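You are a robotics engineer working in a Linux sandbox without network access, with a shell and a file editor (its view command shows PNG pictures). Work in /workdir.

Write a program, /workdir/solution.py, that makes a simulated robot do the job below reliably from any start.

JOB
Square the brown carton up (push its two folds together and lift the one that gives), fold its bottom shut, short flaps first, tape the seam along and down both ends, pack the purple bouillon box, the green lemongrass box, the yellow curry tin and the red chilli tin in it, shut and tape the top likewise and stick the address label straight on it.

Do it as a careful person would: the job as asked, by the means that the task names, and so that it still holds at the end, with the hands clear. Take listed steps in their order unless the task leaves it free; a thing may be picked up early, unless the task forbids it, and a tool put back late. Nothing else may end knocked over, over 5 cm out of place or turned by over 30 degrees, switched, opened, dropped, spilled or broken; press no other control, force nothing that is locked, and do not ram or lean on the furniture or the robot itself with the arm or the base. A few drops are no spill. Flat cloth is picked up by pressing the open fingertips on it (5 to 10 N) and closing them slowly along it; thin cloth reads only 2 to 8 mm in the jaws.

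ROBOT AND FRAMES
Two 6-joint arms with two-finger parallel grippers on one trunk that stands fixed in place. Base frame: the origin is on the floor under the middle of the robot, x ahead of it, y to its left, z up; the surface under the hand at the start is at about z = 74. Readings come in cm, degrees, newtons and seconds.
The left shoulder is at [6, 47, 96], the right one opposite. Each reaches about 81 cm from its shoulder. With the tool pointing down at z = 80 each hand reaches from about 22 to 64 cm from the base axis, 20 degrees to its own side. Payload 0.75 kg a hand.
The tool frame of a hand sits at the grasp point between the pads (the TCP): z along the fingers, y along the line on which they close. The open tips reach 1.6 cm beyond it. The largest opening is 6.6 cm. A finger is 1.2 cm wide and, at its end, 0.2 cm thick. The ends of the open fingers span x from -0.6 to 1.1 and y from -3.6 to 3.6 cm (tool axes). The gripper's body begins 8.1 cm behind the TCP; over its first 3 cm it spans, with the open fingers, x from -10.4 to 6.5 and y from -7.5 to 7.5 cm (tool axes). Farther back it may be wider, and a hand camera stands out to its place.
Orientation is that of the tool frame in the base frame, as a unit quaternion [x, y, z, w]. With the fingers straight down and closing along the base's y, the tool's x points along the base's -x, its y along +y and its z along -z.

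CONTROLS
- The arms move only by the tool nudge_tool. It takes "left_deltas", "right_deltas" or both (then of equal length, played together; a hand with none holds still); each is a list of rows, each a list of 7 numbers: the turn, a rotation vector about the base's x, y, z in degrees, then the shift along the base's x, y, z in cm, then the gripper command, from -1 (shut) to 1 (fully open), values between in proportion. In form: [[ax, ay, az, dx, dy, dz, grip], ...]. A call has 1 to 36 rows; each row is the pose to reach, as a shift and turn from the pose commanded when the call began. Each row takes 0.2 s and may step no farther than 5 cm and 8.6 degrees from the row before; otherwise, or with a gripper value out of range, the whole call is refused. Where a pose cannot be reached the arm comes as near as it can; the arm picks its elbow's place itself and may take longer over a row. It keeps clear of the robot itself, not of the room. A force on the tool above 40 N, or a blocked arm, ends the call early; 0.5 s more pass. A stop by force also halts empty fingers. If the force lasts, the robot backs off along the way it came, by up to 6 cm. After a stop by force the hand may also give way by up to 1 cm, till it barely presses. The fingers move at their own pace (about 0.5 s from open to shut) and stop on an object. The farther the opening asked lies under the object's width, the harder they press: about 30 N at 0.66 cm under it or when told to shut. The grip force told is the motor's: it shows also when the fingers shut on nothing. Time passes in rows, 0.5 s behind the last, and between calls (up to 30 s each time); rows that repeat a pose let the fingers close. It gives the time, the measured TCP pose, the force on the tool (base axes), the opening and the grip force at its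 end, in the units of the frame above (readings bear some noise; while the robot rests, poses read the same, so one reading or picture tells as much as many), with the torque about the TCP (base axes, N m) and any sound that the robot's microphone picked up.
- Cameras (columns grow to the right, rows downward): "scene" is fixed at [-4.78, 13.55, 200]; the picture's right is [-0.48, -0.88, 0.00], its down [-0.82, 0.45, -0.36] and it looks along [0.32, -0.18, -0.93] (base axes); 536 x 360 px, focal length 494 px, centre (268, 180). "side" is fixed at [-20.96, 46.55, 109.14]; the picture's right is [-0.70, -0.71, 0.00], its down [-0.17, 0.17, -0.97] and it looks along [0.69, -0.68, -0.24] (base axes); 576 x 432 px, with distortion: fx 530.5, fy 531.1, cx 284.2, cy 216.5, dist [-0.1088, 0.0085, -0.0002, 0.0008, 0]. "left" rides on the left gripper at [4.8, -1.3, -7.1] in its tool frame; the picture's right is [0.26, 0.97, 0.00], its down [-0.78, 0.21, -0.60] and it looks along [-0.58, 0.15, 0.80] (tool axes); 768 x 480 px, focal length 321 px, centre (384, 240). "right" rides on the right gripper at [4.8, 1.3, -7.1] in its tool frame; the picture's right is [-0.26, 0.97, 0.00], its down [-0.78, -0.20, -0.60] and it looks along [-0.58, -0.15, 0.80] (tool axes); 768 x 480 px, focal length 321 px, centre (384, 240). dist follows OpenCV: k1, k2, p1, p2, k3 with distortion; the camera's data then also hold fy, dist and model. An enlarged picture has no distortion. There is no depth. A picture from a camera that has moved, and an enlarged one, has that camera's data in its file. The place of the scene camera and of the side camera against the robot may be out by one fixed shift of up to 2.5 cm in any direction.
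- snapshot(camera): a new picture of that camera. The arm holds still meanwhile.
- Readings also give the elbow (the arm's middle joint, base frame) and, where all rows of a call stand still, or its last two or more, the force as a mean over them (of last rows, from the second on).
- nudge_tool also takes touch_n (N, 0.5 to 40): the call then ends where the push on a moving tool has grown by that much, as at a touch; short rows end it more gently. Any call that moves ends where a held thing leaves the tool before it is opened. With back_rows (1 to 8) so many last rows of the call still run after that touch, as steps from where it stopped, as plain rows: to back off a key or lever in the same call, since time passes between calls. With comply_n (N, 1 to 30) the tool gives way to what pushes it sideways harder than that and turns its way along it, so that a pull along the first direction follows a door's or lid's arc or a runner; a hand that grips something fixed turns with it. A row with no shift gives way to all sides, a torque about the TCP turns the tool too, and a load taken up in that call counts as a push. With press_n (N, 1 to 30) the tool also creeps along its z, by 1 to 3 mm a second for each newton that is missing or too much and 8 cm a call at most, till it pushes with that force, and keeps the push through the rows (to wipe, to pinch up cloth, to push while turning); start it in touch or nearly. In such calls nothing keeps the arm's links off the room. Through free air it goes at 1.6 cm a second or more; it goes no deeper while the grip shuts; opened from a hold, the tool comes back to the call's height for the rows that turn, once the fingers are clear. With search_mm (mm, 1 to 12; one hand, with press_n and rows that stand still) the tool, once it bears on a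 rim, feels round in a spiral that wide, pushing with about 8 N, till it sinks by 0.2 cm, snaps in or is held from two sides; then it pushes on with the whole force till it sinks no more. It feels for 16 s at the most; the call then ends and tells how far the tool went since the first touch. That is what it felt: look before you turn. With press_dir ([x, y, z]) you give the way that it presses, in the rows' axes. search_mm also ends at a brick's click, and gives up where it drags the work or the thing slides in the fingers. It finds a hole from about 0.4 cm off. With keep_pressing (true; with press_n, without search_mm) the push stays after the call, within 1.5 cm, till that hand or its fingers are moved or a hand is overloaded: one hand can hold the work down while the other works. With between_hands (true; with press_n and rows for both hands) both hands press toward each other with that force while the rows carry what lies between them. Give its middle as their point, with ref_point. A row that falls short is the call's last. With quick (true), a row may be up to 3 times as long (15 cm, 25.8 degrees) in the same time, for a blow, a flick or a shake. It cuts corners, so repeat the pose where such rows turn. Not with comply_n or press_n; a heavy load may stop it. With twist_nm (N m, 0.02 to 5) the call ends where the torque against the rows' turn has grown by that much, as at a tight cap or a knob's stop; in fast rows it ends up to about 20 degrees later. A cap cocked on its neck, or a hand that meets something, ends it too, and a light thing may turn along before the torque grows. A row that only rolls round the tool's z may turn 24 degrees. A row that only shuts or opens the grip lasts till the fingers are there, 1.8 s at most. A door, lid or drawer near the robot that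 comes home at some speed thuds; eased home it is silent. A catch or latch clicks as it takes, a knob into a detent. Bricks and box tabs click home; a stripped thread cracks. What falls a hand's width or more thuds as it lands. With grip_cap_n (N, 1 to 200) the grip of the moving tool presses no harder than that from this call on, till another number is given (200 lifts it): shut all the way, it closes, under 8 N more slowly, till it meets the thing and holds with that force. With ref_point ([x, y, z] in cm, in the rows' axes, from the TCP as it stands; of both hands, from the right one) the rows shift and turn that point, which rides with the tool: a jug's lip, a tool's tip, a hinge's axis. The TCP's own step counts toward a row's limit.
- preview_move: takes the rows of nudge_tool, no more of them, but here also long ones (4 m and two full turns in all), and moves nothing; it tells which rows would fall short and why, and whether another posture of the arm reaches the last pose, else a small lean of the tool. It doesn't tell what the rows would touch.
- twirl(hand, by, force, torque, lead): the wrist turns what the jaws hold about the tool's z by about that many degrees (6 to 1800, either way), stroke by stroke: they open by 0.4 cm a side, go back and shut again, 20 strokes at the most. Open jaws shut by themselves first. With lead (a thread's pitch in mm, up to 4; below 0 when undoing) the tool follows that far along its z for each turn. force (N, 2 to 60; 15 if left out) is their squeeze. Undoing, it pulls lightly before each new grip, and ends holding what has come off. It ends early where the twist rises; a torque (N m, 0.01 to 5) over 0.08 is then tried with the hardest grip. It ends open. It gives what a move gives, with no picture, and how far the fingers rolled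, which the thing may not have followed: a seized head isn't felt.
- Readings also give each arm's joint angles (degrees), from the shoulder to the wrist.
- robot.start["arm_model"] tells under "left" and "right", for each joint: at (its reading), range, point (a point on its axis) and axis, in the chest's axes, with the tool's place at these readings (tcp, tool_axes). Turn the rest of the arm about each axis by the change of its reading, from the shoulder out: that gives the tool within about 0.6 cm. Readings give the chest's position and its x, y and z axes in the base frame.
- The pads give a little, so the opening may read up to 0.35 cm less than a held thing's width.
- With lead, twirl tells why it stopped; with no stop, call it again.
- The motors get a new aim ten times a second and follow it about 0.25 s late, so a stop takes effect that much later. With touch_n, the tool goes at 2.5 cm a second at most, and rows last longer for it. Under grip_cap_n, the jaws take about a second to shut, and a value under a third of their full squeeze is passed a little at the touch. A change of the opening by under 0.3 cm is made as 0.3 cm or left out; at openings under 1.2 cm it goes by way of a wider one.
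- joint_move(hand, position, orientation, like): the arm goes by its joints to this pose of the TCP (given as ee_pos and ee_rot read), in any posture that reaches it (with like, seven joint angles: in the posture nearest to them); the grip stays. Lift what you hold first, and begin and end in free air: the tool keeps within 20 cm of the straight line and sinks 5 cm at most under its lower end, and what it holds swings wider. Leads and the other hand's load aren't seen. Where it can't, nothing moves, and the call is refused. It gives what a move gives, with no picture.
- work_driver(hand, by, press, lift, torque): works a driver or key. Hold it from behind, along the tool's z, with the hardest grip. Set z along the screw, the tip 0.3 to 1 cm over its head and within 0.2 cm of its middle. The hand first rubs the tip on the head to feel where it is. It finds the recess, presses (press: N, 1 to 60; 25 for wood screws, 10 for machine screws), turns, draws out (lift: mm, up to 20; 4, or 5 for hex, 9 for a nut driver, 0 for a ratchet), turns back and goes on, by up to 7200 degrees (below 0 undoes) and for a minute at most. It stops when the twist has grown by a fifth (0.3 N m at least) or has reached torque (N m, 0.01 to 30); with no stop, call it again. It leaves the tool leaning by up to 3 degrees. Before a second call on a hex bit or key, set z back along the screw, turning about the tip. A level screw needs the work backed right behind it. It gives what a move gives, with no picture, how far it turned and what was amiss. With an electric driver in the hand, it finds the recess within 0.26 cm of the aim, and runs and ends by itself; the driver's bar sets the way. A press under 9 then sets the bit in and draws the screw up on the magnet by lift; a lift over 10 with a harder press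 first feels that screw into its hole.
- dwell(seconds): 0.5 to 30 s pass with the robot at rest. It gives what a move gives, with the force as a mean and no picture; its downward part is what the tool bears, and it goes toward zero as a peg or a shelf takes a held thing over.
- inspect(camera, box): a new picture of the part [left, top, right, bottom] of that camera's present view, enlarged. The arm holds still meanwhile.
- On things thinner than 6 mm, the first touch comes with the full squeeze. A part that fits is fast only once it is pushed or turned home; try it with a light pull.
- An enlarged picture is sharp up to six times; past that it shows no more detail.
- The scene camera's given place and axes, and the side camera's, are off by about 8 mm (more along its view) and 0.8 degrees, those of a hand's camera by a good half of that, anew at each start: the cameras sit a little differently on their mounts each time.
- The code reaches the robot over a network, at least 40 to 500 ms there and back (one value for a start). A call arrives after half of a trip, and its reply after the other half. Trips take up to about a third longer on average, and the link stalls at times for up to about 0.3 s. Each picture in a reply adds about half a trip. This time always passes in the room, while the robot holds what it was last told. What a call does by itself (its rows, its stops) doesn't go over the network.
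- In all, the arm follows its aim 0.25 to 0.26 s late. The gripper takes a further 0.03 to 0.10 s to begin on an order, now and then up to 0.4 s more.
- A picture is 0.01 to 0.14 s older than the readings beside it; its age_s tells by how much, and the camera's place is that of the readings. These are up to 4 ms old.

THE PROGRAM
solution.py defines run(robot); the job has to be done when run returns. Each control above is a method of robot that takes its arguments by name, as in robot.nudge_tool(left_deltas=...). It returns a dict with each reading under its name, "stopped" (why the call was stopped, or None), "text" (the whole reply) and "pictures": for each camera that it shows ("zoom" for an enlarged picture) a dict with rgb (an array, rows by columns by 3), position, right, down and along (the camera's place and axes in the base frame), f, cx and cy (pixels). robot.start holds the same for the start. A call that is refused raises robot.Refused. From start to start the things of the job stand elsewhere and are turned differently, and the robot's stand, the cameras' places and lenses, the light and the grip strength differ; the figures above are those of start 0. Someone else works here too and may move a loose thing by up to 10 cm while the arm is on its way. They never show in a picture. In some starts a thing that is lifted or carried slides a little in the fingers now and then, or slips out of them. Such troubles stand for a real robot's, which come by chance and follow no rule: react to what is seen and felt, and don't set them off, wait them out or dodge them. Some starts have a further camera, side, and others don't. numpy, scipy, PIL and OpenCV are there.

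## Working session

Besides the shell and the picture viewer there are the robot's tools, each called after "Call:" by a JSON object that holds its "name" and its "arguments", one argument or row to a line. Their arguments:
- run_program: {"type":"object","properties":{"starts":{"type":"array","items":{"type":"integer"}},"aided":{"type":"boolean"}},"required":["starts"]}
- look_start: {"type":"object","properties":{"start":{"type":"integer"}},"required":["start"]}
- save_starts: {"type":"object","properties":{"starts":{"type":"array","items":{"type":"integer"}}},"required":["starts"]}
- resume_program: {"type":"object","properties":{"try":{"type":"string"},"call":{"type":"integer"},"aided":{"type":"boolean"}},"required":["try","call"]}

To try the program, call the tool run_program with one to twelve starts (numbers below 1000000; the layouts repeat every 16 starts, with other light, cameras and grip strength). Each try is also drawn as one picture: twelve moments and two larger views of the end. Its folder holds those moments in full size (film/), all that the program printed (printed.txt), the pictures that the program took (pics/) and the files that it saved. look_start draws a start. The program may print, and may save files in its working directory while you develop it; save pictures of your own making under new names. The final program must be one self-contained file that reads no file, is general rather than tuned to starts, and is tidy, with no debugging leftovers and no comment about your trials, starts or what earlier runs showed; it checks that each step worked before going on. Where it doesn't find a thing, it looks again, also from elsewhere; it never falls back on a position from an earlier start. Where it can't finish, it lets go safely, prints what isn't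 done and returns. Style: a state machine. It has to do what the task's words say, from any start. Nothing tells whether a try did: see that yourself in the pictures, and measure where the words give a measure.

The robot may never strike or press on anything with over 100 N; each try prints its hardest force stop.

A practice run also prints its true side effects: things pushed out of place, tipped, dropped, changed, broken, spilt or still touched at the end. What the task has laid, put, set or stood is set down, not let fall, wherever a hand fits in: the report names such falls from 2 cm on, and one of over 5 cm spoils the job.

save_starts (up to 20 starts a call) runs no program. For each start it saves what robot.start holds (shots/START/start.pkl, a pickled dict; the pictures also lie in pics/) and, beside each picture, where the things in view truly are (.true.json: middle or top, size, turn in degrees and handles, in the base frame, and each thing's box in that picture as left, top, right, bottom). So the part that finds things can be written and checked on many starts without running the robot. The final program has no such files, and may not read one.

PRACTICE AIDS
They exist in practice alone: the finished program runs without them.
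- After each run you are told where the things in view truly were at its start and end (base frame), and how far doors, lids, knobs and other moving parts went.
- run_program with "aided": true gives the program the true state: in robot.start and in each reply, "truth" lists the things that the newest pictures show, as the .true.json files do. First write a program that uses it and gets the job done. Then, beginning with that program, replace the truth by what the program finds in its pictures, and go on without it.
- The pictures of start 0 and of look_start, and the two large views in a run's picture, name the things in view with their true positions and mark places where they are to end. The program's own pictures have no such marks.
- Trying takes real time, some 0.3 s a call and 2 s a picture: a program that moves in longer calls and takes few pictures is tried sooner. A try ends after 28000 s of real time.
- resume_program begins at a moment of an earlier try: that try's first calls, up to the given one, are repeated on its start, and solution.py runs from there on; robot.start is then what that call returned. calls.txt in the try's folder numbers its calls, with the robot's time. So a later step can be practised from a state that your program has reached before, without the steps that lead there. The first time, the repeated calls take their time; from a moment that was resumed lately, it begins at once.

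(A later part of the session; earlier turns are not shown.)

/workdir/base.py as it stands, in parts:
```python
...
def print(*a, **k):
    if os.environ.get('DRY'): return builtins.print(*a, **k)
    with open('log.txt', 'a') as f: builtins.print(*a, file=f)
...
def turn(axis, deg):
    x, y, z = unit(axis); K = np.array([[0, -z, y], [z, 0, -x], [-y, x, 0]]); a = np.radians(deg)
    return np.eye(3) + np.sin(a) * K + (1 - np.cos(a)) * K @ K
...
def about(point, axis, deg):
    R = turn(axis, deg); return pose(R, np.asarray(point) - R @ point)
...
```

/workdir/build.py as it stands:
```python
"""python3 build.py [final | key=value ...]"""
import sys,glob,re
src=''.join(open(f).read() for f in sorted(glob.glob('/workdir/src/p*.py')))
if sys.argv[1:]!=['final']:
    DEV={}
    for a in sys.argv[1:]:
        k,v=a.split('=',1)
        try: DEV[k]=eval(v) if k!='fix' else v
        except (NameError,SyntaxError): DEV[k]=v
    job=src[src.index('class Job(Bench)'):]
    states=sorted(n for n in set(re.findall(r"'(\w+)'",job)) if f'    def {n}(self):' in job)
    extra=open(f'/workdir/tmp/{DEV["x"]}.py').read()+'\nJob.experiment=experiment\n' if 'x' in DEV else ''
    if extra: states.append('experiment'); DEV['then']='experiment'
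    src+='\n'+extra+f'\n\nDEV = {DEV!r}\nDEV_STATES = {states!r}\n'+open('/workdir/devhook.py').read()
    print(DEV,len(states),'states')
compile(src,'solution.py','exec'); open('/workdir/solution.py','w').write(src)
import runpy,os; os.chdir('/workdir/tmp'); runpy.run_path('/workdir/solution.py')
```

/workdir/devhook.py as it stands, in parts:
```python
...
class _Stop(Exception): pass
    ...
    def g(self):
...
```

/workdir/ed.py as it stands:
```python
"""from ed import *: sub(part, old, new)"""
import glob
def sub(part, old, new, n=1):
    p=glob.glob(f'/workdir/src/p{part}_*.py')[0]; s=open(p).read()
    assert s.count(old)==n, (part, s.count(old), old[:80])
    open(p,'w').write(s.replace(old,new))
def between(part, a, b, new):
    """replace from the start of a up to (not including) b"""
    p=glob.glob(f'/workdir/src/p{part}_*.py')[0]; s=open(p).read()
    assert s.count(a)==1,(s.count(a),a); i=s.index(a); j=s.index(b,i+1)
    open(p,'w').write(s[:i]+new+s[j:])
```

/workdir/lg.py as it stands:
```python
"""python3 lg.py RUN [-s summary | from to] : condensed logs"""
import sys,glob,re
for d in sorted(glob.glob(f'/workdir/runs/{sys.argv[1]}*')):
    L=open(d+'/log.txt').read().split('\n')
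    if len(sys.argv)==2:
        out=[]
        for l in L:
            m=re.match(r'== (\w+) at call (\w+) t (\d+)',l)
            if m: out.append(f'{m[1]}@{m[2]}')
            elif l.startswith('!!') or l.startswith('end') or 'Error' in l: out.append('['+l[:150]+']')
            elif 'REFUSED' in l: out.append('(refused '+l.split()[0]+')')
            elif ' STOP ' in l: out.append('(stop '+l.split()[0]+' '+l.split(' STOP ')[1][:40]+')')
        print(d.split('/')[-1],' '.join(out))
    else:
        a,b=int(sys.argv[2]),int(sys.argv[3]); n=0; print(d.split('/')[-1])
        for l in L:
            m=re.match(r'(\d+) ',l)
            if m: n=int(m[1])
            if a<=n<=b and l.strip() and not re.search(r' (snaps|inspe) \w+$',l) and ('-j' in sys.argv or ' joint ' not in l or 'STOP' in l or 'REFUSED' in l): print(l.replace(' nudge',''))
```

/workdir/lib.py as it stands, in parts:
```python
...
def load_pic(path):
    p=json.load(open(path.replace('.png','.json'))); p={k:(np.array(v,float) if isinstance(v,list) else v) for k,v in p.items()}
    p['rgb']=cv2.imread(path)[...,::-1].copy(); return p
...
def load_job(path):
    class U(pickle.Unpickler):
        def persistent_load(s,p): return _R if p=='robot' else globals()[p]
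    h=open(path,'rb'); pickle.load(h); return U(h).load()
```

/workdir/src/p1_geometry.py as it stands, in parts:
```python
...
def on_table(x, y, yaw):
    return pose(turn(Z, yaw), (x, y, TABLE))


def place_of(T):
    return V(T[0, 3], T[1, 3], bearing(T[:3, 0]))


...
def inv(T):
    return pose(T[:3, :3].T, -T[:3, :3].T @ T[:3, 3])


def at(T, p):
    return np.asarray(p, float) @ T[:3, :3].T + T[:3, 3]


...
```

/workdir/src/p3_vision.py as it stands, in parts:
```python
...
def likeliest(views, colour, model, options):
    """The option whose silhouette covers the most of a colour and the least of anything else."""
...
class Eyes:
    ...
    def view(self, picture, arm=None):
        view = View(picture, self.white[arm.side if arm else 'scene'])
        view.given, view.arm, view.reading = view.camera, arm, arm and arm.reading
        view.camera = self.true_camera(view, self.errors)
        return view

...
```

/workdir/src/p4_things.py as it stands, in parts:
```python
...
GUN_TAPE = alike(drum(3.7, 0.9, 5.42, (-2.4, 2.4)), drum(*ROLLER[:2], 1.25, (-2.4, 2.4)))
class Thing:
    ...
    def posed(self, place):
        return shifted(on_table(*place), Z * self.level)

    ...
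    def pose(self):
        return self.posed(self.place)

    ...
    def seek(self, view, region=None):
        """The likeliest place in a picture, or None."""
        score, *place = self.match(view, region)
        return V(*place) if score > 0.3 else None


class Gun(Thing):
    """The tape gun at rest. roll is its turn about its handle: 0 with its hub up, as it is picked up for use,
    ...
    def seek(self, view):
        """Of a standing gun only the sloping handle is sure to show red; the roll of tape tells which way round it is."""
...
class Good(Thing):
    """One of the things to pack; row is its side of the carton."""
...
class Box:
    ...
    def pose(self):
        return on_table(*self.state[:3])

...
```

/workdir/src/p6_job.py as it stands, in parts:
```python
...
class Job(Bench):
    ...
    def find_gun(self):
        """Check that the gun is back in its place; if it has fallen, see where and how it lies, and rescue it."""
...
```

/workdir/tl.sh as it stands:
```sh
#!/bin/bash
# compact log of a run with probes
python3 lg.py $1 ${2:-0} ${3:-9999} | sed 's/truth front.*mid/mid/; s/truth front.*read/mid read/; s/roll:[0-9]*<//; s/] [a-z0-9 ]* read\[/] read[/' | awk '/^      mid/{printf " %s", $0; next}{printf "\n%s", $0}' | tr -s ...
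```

View /workdir/tmp/m.png

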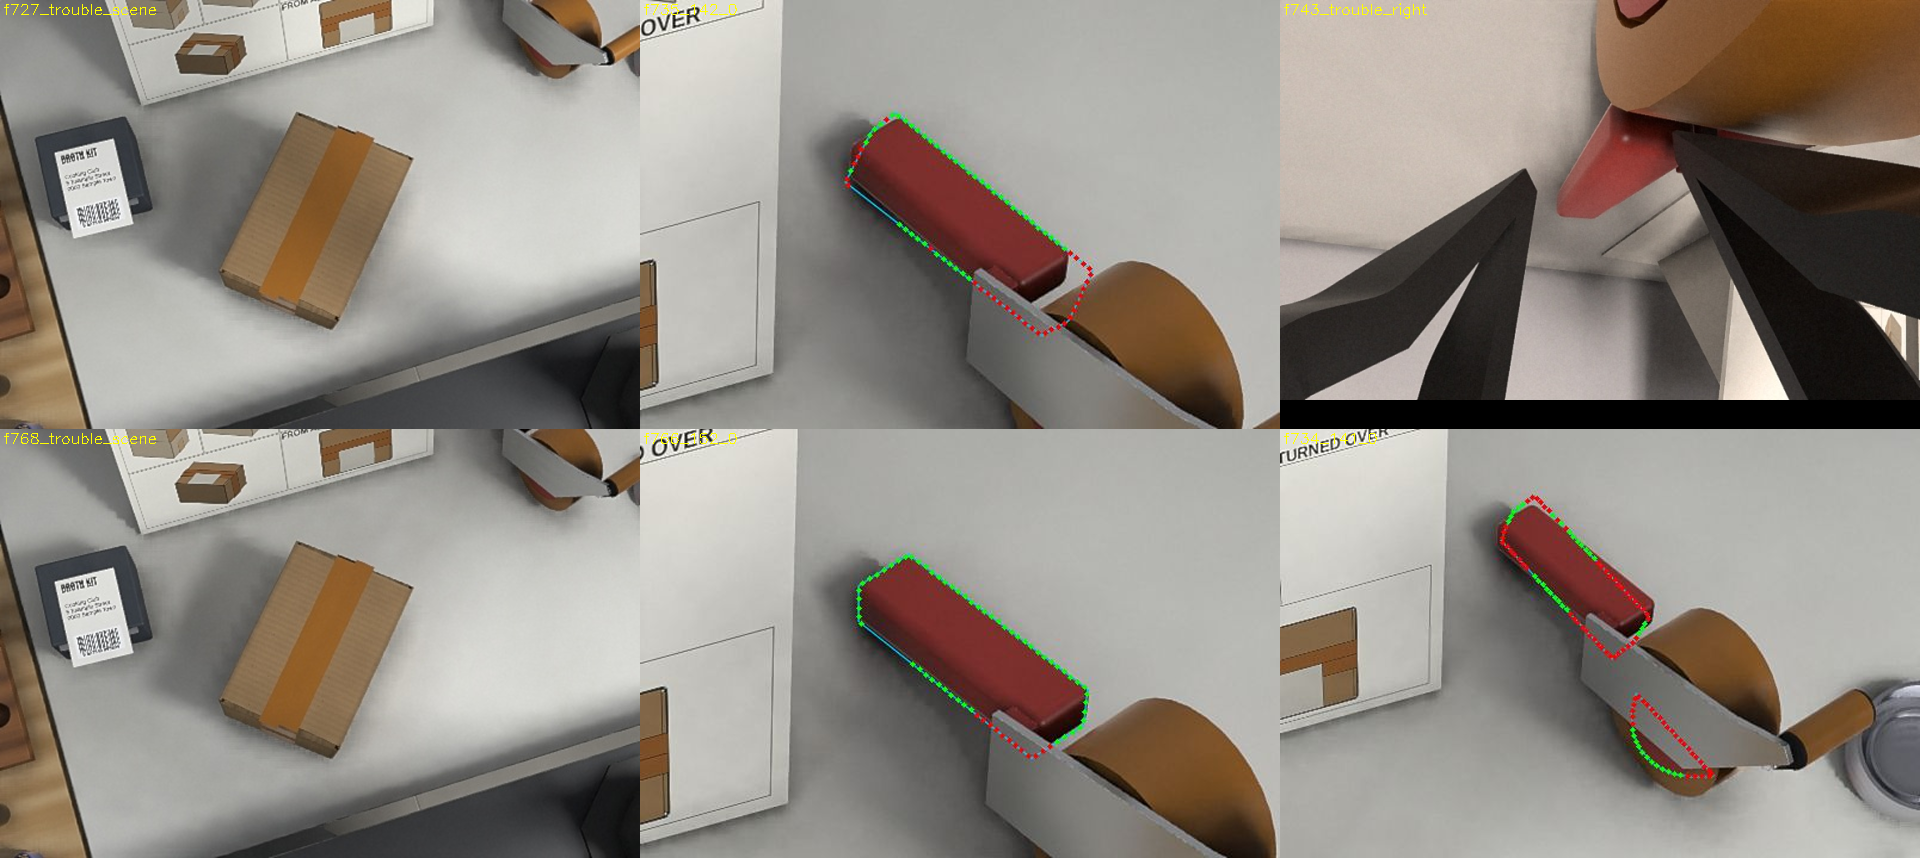

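```bash
cd /workdir; for r in runs/1[1-4]*; do f=$r/printed.txt; [ -f $r/log.txt ] && f=$r/log.txt; s=$(grep -E '^(!! )?(fetch_gun|hang_gun|tape|return_gun|find_gun):.*held thing' $f | sed -E 's/^(!! )?//; s/: stopped in row ([0-9]+).*/@\1/' | tr '\n' ' '); e=$(grep -E 'Not done|is packed, taped' $f | tail -1 | cut -c1-70); [ -n "$s" ] && echo "$(basename $r) $s | $e"; done; echo; for r in runs/1[1-4]*; do f=$r/printed.txt; [ -f $r/log.txt ] && f=$r/log.txt; grep -E 'Not done|is packed, taped' $f | tail -1 | cut -c1-20; done | sort | uniq -c; cat tmp/fixture.py; cat tmp/withfix.sh
```

```text
116_start79 return_gun@36  | !! The carton is packed, taped and labelled.
132_start89 return_gun@10  | Not done: pack the goods, fold its top, tape its top, stick the label 
133_start89 tape@6  | !! Not done: tape its bottom, pack the goods, fold its top, tape its t
136_start107 return_gun@5  | Not done: tape its top, stick the label on, put the gun back.
139_start112 fetch_gun@5  | !! The carton is packed, taped and labelled.
139_start116 return_gun@10 find_gun@14  | 
140_start116 fetch_gun@6  | 
140_start61 return_gun@7  | 
141_start124 return_gun@30  | !! Not done: put the gun back.
141_start126 fetch_gun@36  | !! Not done: tape its bottom, pack the goods, fold its top, tape its t

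      2 !! Not done: fold it
      2 !! Not done: pack th
      1 !! Not done: put the
      2 !! Not done: stick t
     11 !! Not done: tape it
     41 !! The carton is pac
      2 Not done: pack the g
      1 Not done: square the
      1 Not done: tape its b
      1 Not done: tape its t
     17 The carton is packed

# ---- test fixture (development only): let the gun go once, at one of several places on its way
_lay, _tape = Job.lay_gun, Job.tape
def lay_gun(self):
    if not hasattr(self, 'dropped') and self.right.width > 1.4:
        self.dropped, arm, home = True, self.right, self.gun_home
        k = int(self.label.place[1] * 10) % 4
        over = [self.with_gun(-11, 4, 25), self.with_gun(0, 4, 0), self.with_gun(14, 4, 0)]
        arm.move(over + self.gun_lift(home)[-2:2:-1][:k + 1], deg=8, loaded=True, carrying=True)
        arm.grip(OPEN, hold=8)
        raise Trouble(f'TEST DROP {k}')
    self.dropped = True
    _lay(self)
def tape(self):
    if not hasattr(self, 'dropped') and int(self.label.place[0] * 10) % 2 and self.label.place[0] < 99:
        self.dropped, self.put_back = True, None
        self.roll((15.2, 0, 0), cm=1.5, deg=4)
        self.right.grip(OPEN, hold=8)
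        raise Trouble('TEST DROP at the right wall')
    return _tape(self)
Job.lay_gun, Job.tape = lay_gun, tape
#!/bin/bash
cd /workdir; python3 build.py "$@"; python3 - <<'PY'
s=open('solution.py').read(); assert s.count('\n\nDEV = ')==1
open('solution.py','w').write(s.replace('\n\nDEV = ','\n'+open(''+__import__('os').environ.get('FIX','tmp/fixture.py')+'').read()+'\n\nDEV = '))
PY
python3 -c "import ast;ast.parse(open('/workdir/solution.py').read())"
```

```bash
cd /workdir; cat devhook.py
```

```text
# ---- development hook (not part of the final program)
import sys as _sys, os as _os, pickle as _pk, glob as _glob, re as _re, traceback as _tb, time as _time, builtins as _bi
np.set_printoptions(precision=1, suppress=True, linewidth=220)
_log = open('log.txt', 'w', buffering=1)
def LOG(*a): _bi.print(*a, file=_log)
def print(*a): LOG('!!', *a); _bi.print(*a)
def _where():
    f, out = _sys._getframe(1), []
    while f:
        s = f.f_locals.get('self')
        if isinstance(s, Bench) and f.f_code.co_name not in ('run', 'g', '<lambda>', '<listcomp>', '<dictcomp>', '<genexpr>'): out.append(f'{f.f_code.co_name}:{f.f_lineno}')
        f = f.f_back
    return '<'.join(out[:1] + out[1:][-1:])
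def _drawn(view, solids, colour):
    im = np.ascontiguousarray(view.rgb[..., ::-1]); S = view.local(np.array(solids))
    for uv, W in view.outlines(S).values(): cv2.polylines(im, [np.round(np.clip(uv, -1e5, 1e5) * 8).astype(np.int32)], True, (255, 200, 0), 1, cv2.LINE_AA, 3)
    r = view.rim(S)
    if r:
        st = np.maximum(r[4], .9); f, g, h = find_edges(view.tint(colour), view.hidden(colour), r[2], r[3] * st[:, None], 5); hit = g & (np.abs(f * st / r[4]) < 3)
        for p, a, b in zip(r[2], hit, h):
            if a or not b: cv2.circle(im, tuple(np.round(p).astype(int).tolist()), 2, (0, 255, 0) if a else (0, 0, 255), -1)
    return im
class _Tap:
    def __init__(s, robot): s.robot, s.start, s.Refused, s.n, s.job, s.truth, s.move, s.t, s.fits = robot, robot.start, robot.Refused, 0, None, {}, None, 0, 0
    def __getattr__(s, name):
        def call(**k):
            s.n += 1
            try: r = getattr(s.robot, name)(**k)
            except s.Refused as e: LOG(s.n, _where(), name, 'REFUSED', str(e)[:200]); s.n -= 1; raise
            s.t = r.get('time_s', s.t)
            if 'right_moment' in r: s.last = r
            if 'truth' in r: s.truth = {t['name']: t for t in r['truth']}
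            line = f"{s.n} {s.t:.0f}s {_where()} {name[:5]}"
            if name in ('nudge_tool', 'joint_move', 'dwell'):
                s.move = s.n, r['time_s'], r['right_ee_pos']
                for a in s.job.hands.arms:
                    if a.side + '_deltas' in k or k.get('hand') == a.side:
                        a.read(r)
                        line += f" {a.side[0].upper()}{len(k.get(a.side + '_deltas', []))} tip{a.tip} " + (f"lag{a.lag} a{gap(a.goal, a.pose)[1]:.0f} F{a.force.round()} w{a.width:.2f}" + (f" M{(s.job.box.pose[:3, :3].T @ a.moment).round()}" if ('tape' in _where() or 'exper' in _where()) and a.side == 'right' else '') if name != 'joint_move' else f'q{a.q.round()}')
                text = r['text']; extra = _re.findall(r'(?:heard|sound)[^\n]*', text) + [l for l in text.split('\n') if 'short' in l]
                line += ''.join(' | ' + x[:200] for x in extra) + (f" STOP {r['stopped']}" if r['stopped'] else '')
            else: line += ' ' + k.get('camera', '')
            LOG(_re.sub(r'\[ +', '[', _re.sub(r' +', ' ', line)).replace('. ', ' ').replace('.]', ']'))
            if name == 'nudge_tool' and _where().split('<')[-1].split(':')[0] in DEV.get('probe', ()):
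                cv2.imwrite(f'f{s.n:03d}_probe.jpg', s.inspect(camera='scene', box=[160, 70, 428, 250])['pictures']['zoom']['rgb'][..., ::-1]); LOG('      ' + _true_box() + ''.join(_roller(v) for n, v in s.truth.items() if n == 'red tape gun' and 'tape' in _where()))
                if DEV.get('gunpics') and 'right_deltas' in k and 'red tape gun' in s.truth:
                    j, tr = s.job, dict(s.truth); v = j.eyes.hand(j.right)
                    _pk.dump(dict(png=cv2.imencode('.png', v.rgb)[1], f=v.f, centre=v.centre, camera=v.camera, white=j.eyes.white['right'], tool=j.right.pose, grip=j.gun_grip, B=_tap.B, box=j.box.pose @ pose(p=Z * j.box.top), gun=tr['red tape gun'], w=j.right.width, where=_where()), open(f'gun_{s.n:03d}.pkl', 'wb'))
            return r
        return call
def _roller(v):
    j, t = _tap.job, _tap.truth; B = j.box.pose @ pose(p=Z * j.box.top)
    out = f" read{at(inv(B), at(j.right.pose @ inv(j.gun_grip), ROLLER))} G{_tap.last.get('right_grip_force')}"
    if 'brown carton' in t and 'brown carton back wall' in t:
        a, b = V(*t['brown carton']['centre']), V(*t['brown carton back wall']['centre']); m = (a + b) / 2
        yaw = t['brown carton']['yaw']; yaw += 180 * (abs(wrap(yaw - j.box.state[2])) > 90)
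        _tap.B = pose(turn(Z, yaw), V(m[0], m[1], TABLE + j.box.top))
    else: _tap.B = B
    if not v.get('handles'): out += f" centre{at(inv(_tap.B), v['centre'])} model{at(inv(B), at(j.right.pose @ inv(j.gun_grip), 0 * X))}"
    if v.get('handles'):
        c, h = at(inv(_tap.B), v['centre']), at(inv(_tap.B), v['handles'][0]); d = unit(c - h); n = unit(np.cross(d, np.cross(-Y, d)))
        x = turn(n, -np.degrees(np.arctan2(1.8, 9.35))) @ d
        G = inv(B) @ j.right.pose @ inv(j.gun_grip)
        out += f" true{c + x * ROLLER[0] + np.cross(n, x) * ROLLER[1]} lean {np.degrees(np.arctan2(x[0], -x[2])):.0f} read {np.degrees(np.arctan2(G[0, 0], -G[2, 0])):.0f}"
    return out
def _true_box():
    t = _tap.truth
    if 'brown carton' not in t: return ''
    c = t['brown carton']; out = f"truth front{V(*c['centre'])} yaw {c['yaw']} tilt {c['tilt']}"
    if 'brown carton back wall' in t: out += f" mid{(V(*c['centre']) + t['brown carton back wall']['centre']) / 2}"
    return out + ' ' + ' '.join(n.split()[2][0] + f"{v['now']:.0f}" for n, v in sorted(t.items()) if n.startswith('brown carton ') and 'now' in v and ('top' if _tap.job.box and _tap.job.box.upright else 'bottom') in n) + ''.join(f" sq{v['now']:.0f}" for n, v in t.items() if n == 'brown carton left wall')
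_fit = Fit.__init__
def _fit2(self, views, colour, model, *a, **k):
    _fit(self, views, colour, model, *a, **k); _tap.fits += 1; tag = f'{_tap.n:03d}_{_tap.fits:03d}'
    line = f'    fit {tag} {colour} share {self.share:.2f} n {self.count}'
    if len(self.x) < 20:
        line += f' x{self.x} sd {np.sqrt(np.trace(self.cov[:2, :2])):.2f}'
        T = _tap.truth
        if colour == 'tape': S = model(self.x); line += f' roll {S[0].mean(0)} roller {S[1].mean(0)}'
        if colour == 'card': line += '\n      ' + _true_box()
        for n, v in T.items():
            if colour != 'card' and (n.startswith(colour) and 'gun' not in n or colour in ('red', 'tape') and n == 'red tape gun' or colour == 'paper' and 'label' in n) and 'centre' in v: line += f" | {n.split()[-1]} {v['centre']} {v.get('yaw')} t{v.get('tilt')}"
    LOG(_re.sub(r'\[ +', '[', _re.sub(r'(?<=\S) +', ' ', line)))
    if len(self.x) < 20 or self.share < 0.8:
        for i, v in enumerate(views): cv2.imwrite(f'f{tag}_{i}.jpg', _drawn(v, model(self.x), colour), [cv2.IMWRITE_JPEG_QUALITY, 80])
Fit.__init__ = _fit2
_bfit = Box.fit
def _bfit2(self, views, *a, **k):
    before = self.state.copy(); r = _bfit(self, views, *a, **k)
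    if _tap.truth:
        _pk.dump(dict(where=_where(), before=before, state=self.state, upright=self.upright, ok=r, truth=_tap.truth, q=[a.q for a in _tap.job.hands.arms], w=[a.width for a in _tap.job.hands.arms],
                  views=[dict(png=cv2.imencode('.png', v.rgb)[1], f=v.f, centre=v.centre, camera=v.camera, name=v.arm.side if v.arm else 'scene', white=_tap.job.eyes.white[v.arm.side if v.arm else 'scene']) for v in views]), open(f'box_{_tap.n:03d}.pkl', 'wb'))
    return r
Box.fit = _bfit2
_cov = coverage
def coverage(view, points, aside):
    r = _cov(view, points, aside); im = np.ascontiguousarray(view.rgb[..., ::-1]); LOG('    coverage', r)
    for p in view.pixel(points): cv2.circle(im, tuple(np.round(np.clip(p, -1e4, 1e4)).astype(int).tolist()), 1, (255, 0, 0), -1)
    cv2.imwrite(f'f{_tap.n:03d}_cov.jpg', im); return r
class _P(_pk.Pickler):
    def persistent_id(s, o): return 'robot' if o is _tap else o.__name__ if isinstance(o, type) and globals().get(o.__name__) is o else None
class _U(_pk.Unpickler):
    def persistent_load(s, p): return _tap if p == 'robot' else globals()[p]
class _Stop(Exception): pass
def _state(name, f):
    def g(self):
        LOG(f'== {name} at call {_tap.move and _tap.move[0]} t {_tap.t:.0f} cpu {_time.process_time():.0f}')
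        if _tap.move:
            with open(f'job_{_tap.move[1]:.1f}_{name}.pkl', 'wb') as h:
                _pk.dump((_tap.move, name), h); o = self.eyes.overview; keep = dict(o.__dict__)
                for k in ('rgb', 'light', 'hue', 'chroma', 'dark'): o.__dict__.pop(k, None)
                _P(h).dump(self); o.__dict__.update(keep)
        if name == DEV.get('stop') or (name, self.done) == DEV.get('stop'): raise _Stop
        try: return f(self)
        except Trouble:
            LOG('   ', ' '.join(f'{x.name}:{x.lineno}' for x in _tb.extract_tb(_sys.exc_info()[2])[1:])); self.troubled = getattr(self, 'troubled', 0) + 1
            for cam in ('scene', 'left', 'right') if DEV.get('shots', 1) else ():
                cv2.imwrite(f'f{_tap.n + 1:03d}_trouble_{cam}.jpg', (self.eyes.scene(grid((25, 60), (-35, 5), (80, 80))) if cam == 'scene' else self.eyes.hand(getattr(self, cam))).rgb[..., ::-1])
            LOG('      ' + _true_box())
            if self.troubled > DEV.get('troubles', 99): LOG('!!', name, _sys.exc_info()[1]); _bi.print(name, _sys.exc_info()[1]); raise _Stop
            raise
    return g
for _n in DEV_STATES: setattr(Job, _n, _state(_n, getattr(Job, _n)))
def run(robot):
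    global _tap
    _tap = _Tap(robot); t = robot.start['time_s']; state = 'survey'
    if t > 0:
        hits = []
        for p in sorted(_glob.glob(f'/workdir/runs/{DEV["src"]}*/job_*.pkl'), key=lambda p: -_os.path.getmtime(p)):
            move, name = _pk.load(open(p, 'rb'))
            if move[0] == DEV['call'] and DEV.get('state', name) == name: hits.append(p)
        h = open(hits[-1], 'rb'); _tap.move, state = _pk.load(h); job = _U(h).load(); _tap.n = _tap.move[0]; job.troubled = 0; LOG('resumed', hits[-1], np.subtract(_tap.move[2], robot.start['right_ee_pos']))
        for a in job.hands.arms: a.read(robot.start)
        state = DEV.get('then', state); exec(DEV.get('fix', ''), globals(), dict(job=job))
    else: job = Job(_tap)
    _tap.job = job
    try: job.run(state)
    except _Stop: LOG('stopped')
    except Exception: LOG(_tb.format_exc()); _bi.print(_tb.format_exc()[-400:])
    LOG(f'end t {_tap.t:.0f} cpu {_time.process_time():.0f}')
```

```bash
cd /workdir; cat src/p1_geometry.py | sed -n 1,165p; cat lib.py; ls runs/141_start124/pics | tail -60 | tr '\n' ' '; df -h . | tail -1
```

```text
"""Erects a carton, tapes its bottom, packs it, tapes its top and labels it.

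Lengths are in cm and angles in degrees; a pose is a 4 x 4 matrix in the base frame.
The job is a state machine (class Job). It first calibrates both arms and the scene
camera against the flat carton and then works from models fitted to the pictures.
"""
from itertools import combinations, product

import cv2
import numpy as np
from scipy.spatial.transform import Rotation

X, Y, Z = np.eye(3)
TABLE = 74.0
TIP = 1.6
OPEN = 6.6


class Trouble(Exception):
    """A step did not work."""


# ------------------------------------------------------------------ geometry

def V(*values):
    return np.array(values, float)


def norm(v):
    return float(np.linalg.norm(v))


def unit(v):
    return np.asarray(v, float) / max(norm(v), 1e-9)


def sind(a):
    return np.sin(np.radians(a))


def cosd(a):
    return np.cos(np.radians(a))


def wrap(a):
    return (a + 180) % 360 - 180


def heading(a):
    return V(cosd(a), sind(a), 0)


def bearing(v):
    return float(np.degrees(np.arctan2(v[1], v[0])))


def tilt(toward, a):
    """Straight down, swung by a toward a level direction."""
    return unit(toward) * sind(a) - Z * cosd(a)


def turn(axis, a):
    x, y, z = unit(axis)
    K = np.array([[0, -z, y], [z, 0, -x], [-y, x, 0]])
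    return np.eye(3) + sind(a) * K + (1 - cosd(a)) * K @ K


def spin(v):
    return turn(v, norm(v))


def rotvec(R):
    return np.degrees(Rotation.from_matrix(R).as_rotvec())


def aim(z, x):
    """Axes with this z, and with x as near as can be to the given one."""
    z = unit(z)
    y = unit(np.cross(z, x))
    return np.column_stack([np.cross(y, z), y, z])


def pose(R=np.eye(3), p=(0, 0, 0)):
    T = np.eye(4)
    T[:3, :3], T[:3, 3] = R, p
    return T


def on_table(x, y, yaw):
    return pose(turn(Z, yaw), (x, y, TABLE))


def place_of(T):
    return V(T[0, 3], T[1, 3], bearing(T[:3, 0]))


def tip_pose(R, p, side=0.0):
    """Tool pose that puts the fingertip at tool y = side on the point p."""
    return pose(R, p - R @ V(0, side, TIP))


def nudged(x, pivot):
    """The motion by the shift x[:3] and the rotation vector x[3:6] about a pivot."""
    R = spin(x[3:6])
    return pose(R, pivot + x[:3] - R @ pivot)


def inv(T):
    return pose(T[:3, :3].T, -T[:3, :3].T @ T[:3, 3])


def at(T, p):
    return np.asarray(p, float) @ T[:3, :3].T + T[:3, 3]


def shifted(T, d):
    return pose(T[:3, :3], T[:3, 3] + d)


def blend(A, B, t):
    return pose(spin(rotvec(B[:3, :3] @ A[:3, :3].T) * t) @ A[:3, :3], A[:3, 3] * (1 - t) + B[:3, 3] * t)


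def gap(A, B):
    """Distance and angle between two poses."""
    cosine = (np.trace(B[:3, :3] @ A[:3, :3].T) - 1) / 2
    return V(norm(A[:3, 3] - B[:3, 3]), np.degrees(np.arccos(np.clip(cosine, -1, 1))))


def steps_between(A, B, cm, deg):
    return max(1, int(np.ceil(max(gap(A, B) / (cm, deg)) - 1e-6)))


def dense(poses, cm=3.0, deg=8.0):
    out = poses[:1]
    for A, B in zip(poses, poses[1:]):
        n = steps_between(A, B, cm, deg)
        out += [blend(A, B, (k + 1) / n) for k in range(n)]
    return out


def grid(x, y, z, n=2):
    """Points that fill a box, n along each axis; with n = 2 its corners."""
    return np.stack(np.meshgrid(*[np.linspace(*r, k) for r, k in zip((x, y, z), np.resize(n, 3))]), -1).reshape(-1, 3)


def drum(x, y, radius, z):
    """Corners of an upright cylinder."""
    return np.array([heading(a) * radius + (x, y, h) for a in range(0, 360, 20) for h in z])


def block(T, x, y, z, rounding=0.0):
    """An obstacle: the ranges x, y and z in the frame T, its upright edges rounded."""
    ranges = np.array([x, y, z], float)
    return inv(T @ pose(p=ranges.mean(1))), np.diff(ranges)[:, 0] / 2 - (rounding, rounding, 0), rounding


def distance(blocks, points):
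    """Signed distance of each point from the nearest block."""
    signed = lambda a, b: np.hypot(np.maximum(a, 0), np.maximum(b, 0)) + np.minimum(np.maximum(a, b), 0)
    out = np.full(len(points), 99.0)
    for T, half, rounding in blocks:
        x, y, z = (np.abs(at(T, points)) - half).T
        out = np.minimum(out, signed(signed(x, y) - rounding, z))
    return out
"""exec the parts into one namespace: from lib import *"""
import glob,os,sys,pickle,json,time
for _f in sorted(glob.glob('/workdir/src/p*.py')): exec(compile(open(_f).read(),_f,'exec'),globals())
np.set_printoptions(precision=2,suppress=True,linewidth=170)
def load_pic(path):
    p=json.load(open(path.replace('.png','.json'))); p={k:(np.array(v,float) if isinstance(v,list) else v) for k,v in p.items()}
    p['rgb']=cv2.imread(path)[...,::-1].copy(); return p
def drawn(view,solids,colour=None):
    im=np.ascontiguousarray(view.rgb[...,::-1]); S=view.local(np.array(solids))
    for uv,W in view.outlines(S).values(): cv2.polylines(im,[np.round(uv*8).astype(np.int32)],True,(255,200,0),1,cv2.LINE_AA,3)
    r=colour and view.rim(S)
    if r:
        st=np.maximum(r[4],.9); f,g,h=find_edges(view.tint(colour),view.hidden(colour),r[2],r[3]*st[:,None],5); hit=g&(np.abs(f*st/r[4])<2.5)
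        for p,a,b in zip(r[2],hit,h):
            if a or not b: cv2.circle(im,tuple(np.round(p).astype(int).tolist()),2,(0,255,0) if a else (0,0,255),-1)
    return im
class _R:
    start={}; Refused=KeyError
def load_job(path):
    class U(pickle.Unpickler):
        def persistent_load(s,p): return _R if p=='robot' else globals()[p]
    h=open(path,'rb'); pickle.load(h); return U(h).load()
810_right.json 810_right.png 815_scene.json 815_scene.png 816_zoom.json 816_zoom.png 817_zoom.json 817_zoom.png 818_zoom.json 818_zoom.png 819_zoom.json 819_zoom.png 820_left.json 820_left.png 821_right.json 821_right.png 824_scene.json 824_scene.png 825_zoom.json 825_zoom.png 826_zoom.json 826_zoom.png 827_zoom.json 827_zoom.png 828_zoom.json 828_zoom.png 829_left.json 829_left.png 830_right.json 830_right.png 833_scene.json 833_scene.png 834_zoom.json 834_zoom.png 835_zoom.json 835_zoom.png 836_zoom.json 836_zoom.png 837_zoom.json 837_zoom.png 841_left.json 841_left.png 846_right.json 846_right.png 849_zoom.json 849_zoom.png 850_scene.json 850_scene.png 851_zoom.json 851_zoom.png 855_left.json 855_left.png 865_zoom.json 865_zoom.png 866_right.json 866_right.png 879_zoom.json 879_zoom.png 880_zoom.json 880_zoom.png /dev/vda        252G  8.4G   73G  11% /
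```

```bash
cd /workdir; python3 - <<'EOF'
from ed import *
between(4, "        about = lambda place, x, y, yaw:", "\n\nclass Good(Thing)", '''        about = lambda x, y, yaw: place_of(on_table(*place) @ middle @ pose(turn(Z, yaw), (x, y, 0)) @ inv(middle))
        near = lambda yaw: [about(*d) for d in product(range(-3, 4), range(-3, 4), range(yaw - 40, yaw + 41, 5))]
        ways = [likeliest([view], 'red', lambda x: at(self.posed(x), self.solids), near(yaw)) for yaw in (0, 180)]
        return likeliest([view], 'tape', lambda x: at(self.posed(x) @ self.rest, GUN_TAPE), ways)
''')
EOF
cat > tmp/gs.py <<'EOF'
from lib import *
R='runs/141_start124'
job=load_job(sorted(glob.glob(R+'/job_10*find_gun.pkl'))[0])
for p in sorted(glob.glob(R+'/pics/*_scene.png'))[-6:]:
    v=job.eyes.view(load_pic(p)); g=Gun(-90,(20,78,-68,-2),range(-180,180,4)); t=time.time()
    print(p, g.seek(v), round(time.time()-t,1))
EOF
PYTHONPATH=.:$PYTHONPATH python3 tmp/gs.py; grep '^!!\|^==' runs/141_start128/log.txt | grep -B2 -A3 '!! tape';  grep '^!!\|^==' runs/141_start130/log.txt | grep -B1 -A1 '!! [sc]'; grep '^!!\|^==' runs/141_start131/log.txt | grep -B1 -A1 '!! [sc]'
```

```text
runs/141_start124/pics/784_scene.png [  59.59  -51.43 -168.  ] 0.5
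runs/141_start124/pics/799_scene.png [  58.79  -50.66 -173.  ] 0.5
runs/141_start124/pics/815_scene.png [  59.25  -50.76 -168.  ] 0.5
runs/141_start124/pics/824_scene.png [  59.25  -50.76 -168.  ] 0.5
runs/141_start124/pics/833_scene.png [  59.25  -50.76 -168.  ] 0.5
runs/141_start124/pics/850_scene.png [  59.25  -50.76 -168.  ] 0.5
== hang_gun at call 260 t 411 cpu 15
== tape at call 270 t 424 cpu 15
!! tape: the tape does not stick to the wall
== find_gun at call 327 t 525 cpu 16
== hold_shut at call 327 t 525 cpu 17
== fetch_gun at call 347 t 559 cpu 20
== short_flaps at call 143 t 232 cpu 7
!! short_flaps: a short flap does not stay down
== short_flaps at call 207 t 335 cpu 13
--
== check_tape at call 716 t 1181 cpu 47
!! check_tape: the tape does not cover the seam and both ends
== hold_shut at call 734 t 1203 cpu 48
== short_flaps at call 165 t 244 cpu 12
!! short_flaps: a short flap does not stay down
== short_flaps at call 227 t 337 cpu 17
```

```bash
cd /workdir; ./tl.sh 141_start128 260 322 190 | cut -c1-190
```

```text
141_start128
260 411s fetch_gun:1775 R3 tip[54.4 -29.3 112.4] lag[0.1 -0.3 0.7] a1 F[3 -0 -0] w2.18
== hang_gun at call 260 t 411 cpu 15
261 414s hang_gun:1784 R7 tip[56.6 -27.1 112 ] lag[0 -0.3 0.4] a1 F[-9 -2 -9] w2.18
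 fit 263_065 tape share 0.44 n 88 x[0.5 -0.2 0.5 -0.3 33.6 -0.5] sd 0.16 roll [55.3 -33.9 105.9] roller [47.2 -35. 97. ] | gun [55.6, -31.2, 109.2] -124.0 t55
264 416s hang_gun:1790 R2 tip[56.6 -27.1 112 ] lag[0 -0.3 0.4] a1 F[-4 -1 -5] w2.18
265 418s hang_gun:1791 R8 tip[54.2 -30.4 109.2] lag[-0 -0.2 0.4] a1 F[-10 -2 -8] w2.18
266 420s hang_gun:1792 R2 tip[54.3 -30.4 109.2] lag[-0.1 -0.2 0.5] a1 F[-1 -0 -1] w2.18
267 422s hang_gun:1784 R7 tip[56.8 -27.3 111.7] lag[-0.1 -0.1 0.8] a1 F[3 2 -1] w2.18
 fit 269_066 tape share 0.54 n 111 x[0.8 -0.4 -0. -1.9 -2. 1. ] sd 0.17 roll [58.4 -30.5 103.4] roller [53.9 -26.8 92.9] | gun [57.2, -29.6, 107.1] -7.0 t91
270 424s hang_gun:1795 R2 tip[56.4 -26.7 112.5] lag[-0.1 -0.2 0.9] a1 F[-6 -2 -9] w2.18
 fit 272_067 tape share 0.56 n 113 x[-0. -0.2 -0.1 -1. -0.4 0.1] sd 0.15 roll [58.1 -30.3 104.4] roller [53.6 -26.8 93.8] | gun [56.8, -29.1, 108.1] -47.0 t89
== tape at call 270 t 424 cpu 15
273 427s tape:1864 R5 tip[57.4 -27.5 107.3] lag[-0.1 0.1 0.4] a1 F[-0 -0 -1] w2.18 M[-4 -0 2]
274 428s tape:1865 R3 tip[57 -26.8 105.2] lag[-0.2 -0.1 1 ] a2 F[13 2 -2] w2.18 M[-20 11 9]
275 429s tape:1865 R2 tip[55.3 -25.6 106 ] lag[-0.8 1.5 0.7] a2 F[14 1 -1] w2.18 M[3 -77 -8] | heard: rip
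276 431s tape:1865 R3 tip[57 -26.9 106.1] lag[-0.1 0.1 0.6] a1 F[-6 -2 -5] w2.18 M[4 16 3]
277 432s tape:1865 R3 tip[57.1 -26.9 108.9] lag[-0.2 0.1 0.6] a1 F[-10 -2 -8] w2.18 M[27 1 -6]
278 433s tape:1865 R2 tip[55.1 -25 108.4] lag[-0.9 0.7 0.8] a2 F[15 0 -0] w2.18 M[-3 -35 10]
279 435s tape:1865 R3 tip[57 -26.8 108.6] lag[-0.3 -0.1 0.6] a1 F[-10 -1 -7] w2.18 M[20 -1 -8]
 fit 281_068 tape share 0.38 n 75 x[0. -0.1 0. 0.2 -0.5 -0.8] sd 0.21 roll [58. -29.9 100.1] roller [52.5 -25.5 90.3] | gun [57.0, -29.0, 104.0] 157.0 t89
282 437s tape:1865 R2 tip[56.9 -26.6 108.6] lag[-0.2 -0.3 0.6] a0 F[-5 -2 -6] w2.18 M[23 7 -2]
283 438s tape:1865 R2 tip[54.4 -25 108.4] lag[-0.7 0.7 0.7] a2 F[14 2 -0] w2.18 M[-6 -67 -2]
284 440s tape:1865 R4 tip[56.5 -27.4 108.5] lag[0 0.1 0.5] a1 F[-8 -1 -8] w2.18 M[20 5 -7]
285 443s tape:1866 R11 tip[50 -21.7 113.2] lag[0 -0.3 0.6] a1 F[10 5 0] w2.18 M[-16 27 9]
 fit 287_069 card share 0.77 n 355 x[39.5 -14.9 -38.1 87.2 90. 90. 90. 90. 2.8 -3. -0.5 2.6] sd 0.05 mid[39.7 -14.8 86.6] b90 f90 l91 r95 sq87
 fit 289_070 tape share 0.47 n 91 x[0. 0.1 0. -0.8 0. 1. ] sd 0.17 roll [51.8 -25.6 105.1] roller [47.6 -22.3 94.4] | gun [50.5, -24.5, 108.9] -49.0 t89
290 450s tape:1869 R23 tip[43.4 -16.1 110 ] lag[-1 1.1 0.4] a3 F[12 3 -1] w2.18 M[-16 -53 1] | heard: rip
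291 454s tape:1874 L13 tip[37.1 -5.1 99.7] lag[0.1 -0.3 0 ] a0 F[5 -9 -1] w6.59
293 459s tape:1877 L13 tip[39.5 -6.5 89.2] lag[0.3 0.8 -3.2] a3 F[-4 6 22] w6.59
 fit 295_071 card share 0.46 n 213 x[37.4 -13.9 -40.1 88.7 90. 90. 90. 90. 2.1 -3. -5.7 2.6] sd 0.28 mid[31.3 -8.9 86.8] b90 f53 l91 r95
296 466s tape:1879 R27 tip[32.6 -7.3 112.9] lag[0.1 -0 0.3] a1 F[-2 -6 -9] w2.18 M[42 10 6] | heard: snap
297 470s tape:1880 R12 tip[17.7 4.3 105.5] lag[0.3 -0.1 0.9] a2 F[2 -10 -6] w2.18 M[3 52 25]
298 471s tape:1882 R3 tip[17.9 4.3 103.9] lag[0.2 -0.1 -0.1] a2 F[-1 0 5] w2.18 M[-6 -53 -22]
299 472s tape:1882 R2 tip[20.9 2.9 102.3] lag[-0 -0.1 -0.2] a3 F[-2 9 1] w2.18 M[-6 -85 -18]
300 474s tape:1882 R3 tip[17.9 4.6 102.5] lag[-0.2 0 -0.5] a3 F[2 -9 3] w2.22 M[10 -97 20]
301 475s tape:1882 R2 tip[17.7 4.6 102.2] lag[-0 0 -0.9] a4 F[-1 1 7] w2.26 M[18 -123 -4]
302 476s tape:1882 R2 tip[20 3 100.8] lag[0.2 -0.1 -0.6] a5 F[-2 10 4] w2.29 M[-2 -135 -16]
303 478s tape:1882 R3 tip[17.2 4.9 101.1] lag[-0.3 -0.1 -1 ] a5 F[3 -8 7] w2.33 M[32 -172 34]
304 479s tape:1882 R2 tip[16.7 5.1 100.3] lag[0.2 -0.2 -0.9] a7 F[-2 10 6] w2.44 M[-2 -173 -10]
305 480s tape:1882 R2 tip[20 3.3 99.4] lag[0.1 -0.2 -0.7] a7 F[-3 9 4] w2.44 M[-5 -170 -27]
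306 481s tape:1882 R3 tip[17.2 5.3 99.4] lag[-0.4 -0.4 -0.7] a6 F[3 -8 8] w2.59 M[18 -172 38]
307 483s tape:1882 R2 tip[16.7 5.3 98.7] lag[0.1 -0.3 -0.7] a8 F[-3 10 5] w2.66 M[-11 -178 -15]
308 484s tape:1882 R2 tip[19.8 3.6 98.3] lag[0.1 -0.3 -0.4] a6 F[-2 10 2] w2.66 M[-5 -130 -14]
309 485s tape:1882 R3 tip[16.8 5.5 98.7] lag[-0.1 -0.3 -0.8] a7 F[2 -9 8] w2.66 M[16 -183 31]
310 487s tape:1882 R3 tip[16.9 5.6 98.7] lag[-0.3 -0.7 -1.5] a7 F[5 -3 9] w2.66 M[49 -217 134]
311 488s tape:1882 R2 tip[16.6 3.7 98.2] lag[2.6 -1.6 -1.5] a9 F[-7 16 10] w2.55 M[5 -204 46]
312 489s tape:1882 R3 tip[17.3 4.4 98.3] lag[-1.3 -0.6 -1.7] a8 F[9 -5 11] w2.59 M[49 -282 141]
 tape:1882 stick:1858 mid[31.1 -9.3 86.6] b90 f28 l99 r95 sq87
!! tape: the tape does not stick to the wall
316 499s lay_gun:1910<let_go:1335 R36 tip[44 -48.9 115.3] lag[-0 -0.1 0.1] a0 F[-2 0 -9] w2.18
317 502s lay_gun:1910<let_go:1335 R15 tip[48.6 -56 98.2] lag[0.2 0 0.2] a1 F[0 -1 -1] w2.18
318 508s lay_gun:1911<let_go:1335 R21 tip[45.2 -54.5 75.6] lag[-0.2 -0.1 -0 ] a0 F[-6 2 2] w2.18
319 509s lay_gun:1913<let_go:1335 R2 tip[45.4 -54.6 75.7] lag[-0.4 -0.1 -0.1] a0 F[-1 1 -0] w6.59
320 511s lay_gun:1914<let_go:1335 R5 tip[45 -55 86.8] lag[0 0.3 -0.2] a0 F[1 -1 -5] w6.59
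321 512s clear:1327<let_go:1335 R2 tip[45.2 -55 87 ] lag[-0.1 0 -0.2] a1 F[5 -1 -3] w6.59
322 514s clear:1330<let_go:1335 R8 tip[45 -55.1 97 ] lag[-0 0.1 -0.2] a1 F[2 -0 -3] w6.59
```

```bash
cd /workdir; R=runs/141_start128; ls $R | grep trouble;  R=runs/141_start130; ls $R | grep 'trouble\|cov'
```

```text
f313_trouble_scene.jpg
f314_trouble_left.jpg
f315_trouble_right.jpg
f199_trouble_scene.jpg
f200_trouble_left.jpg
f201_trouble_right.jpg
f326_cov.jpg
f330_cov.jpg
f331_cov.jpg
f724_cov.jpg
f728_cov.jpg
f729_cov.jpg
f730_trouble_scene.jpg
f731_trouble_left.jpg
f732_trouble_right.jpg
f804_cov.jpg
f808_cov.jpg
f809_cov.jpg
```

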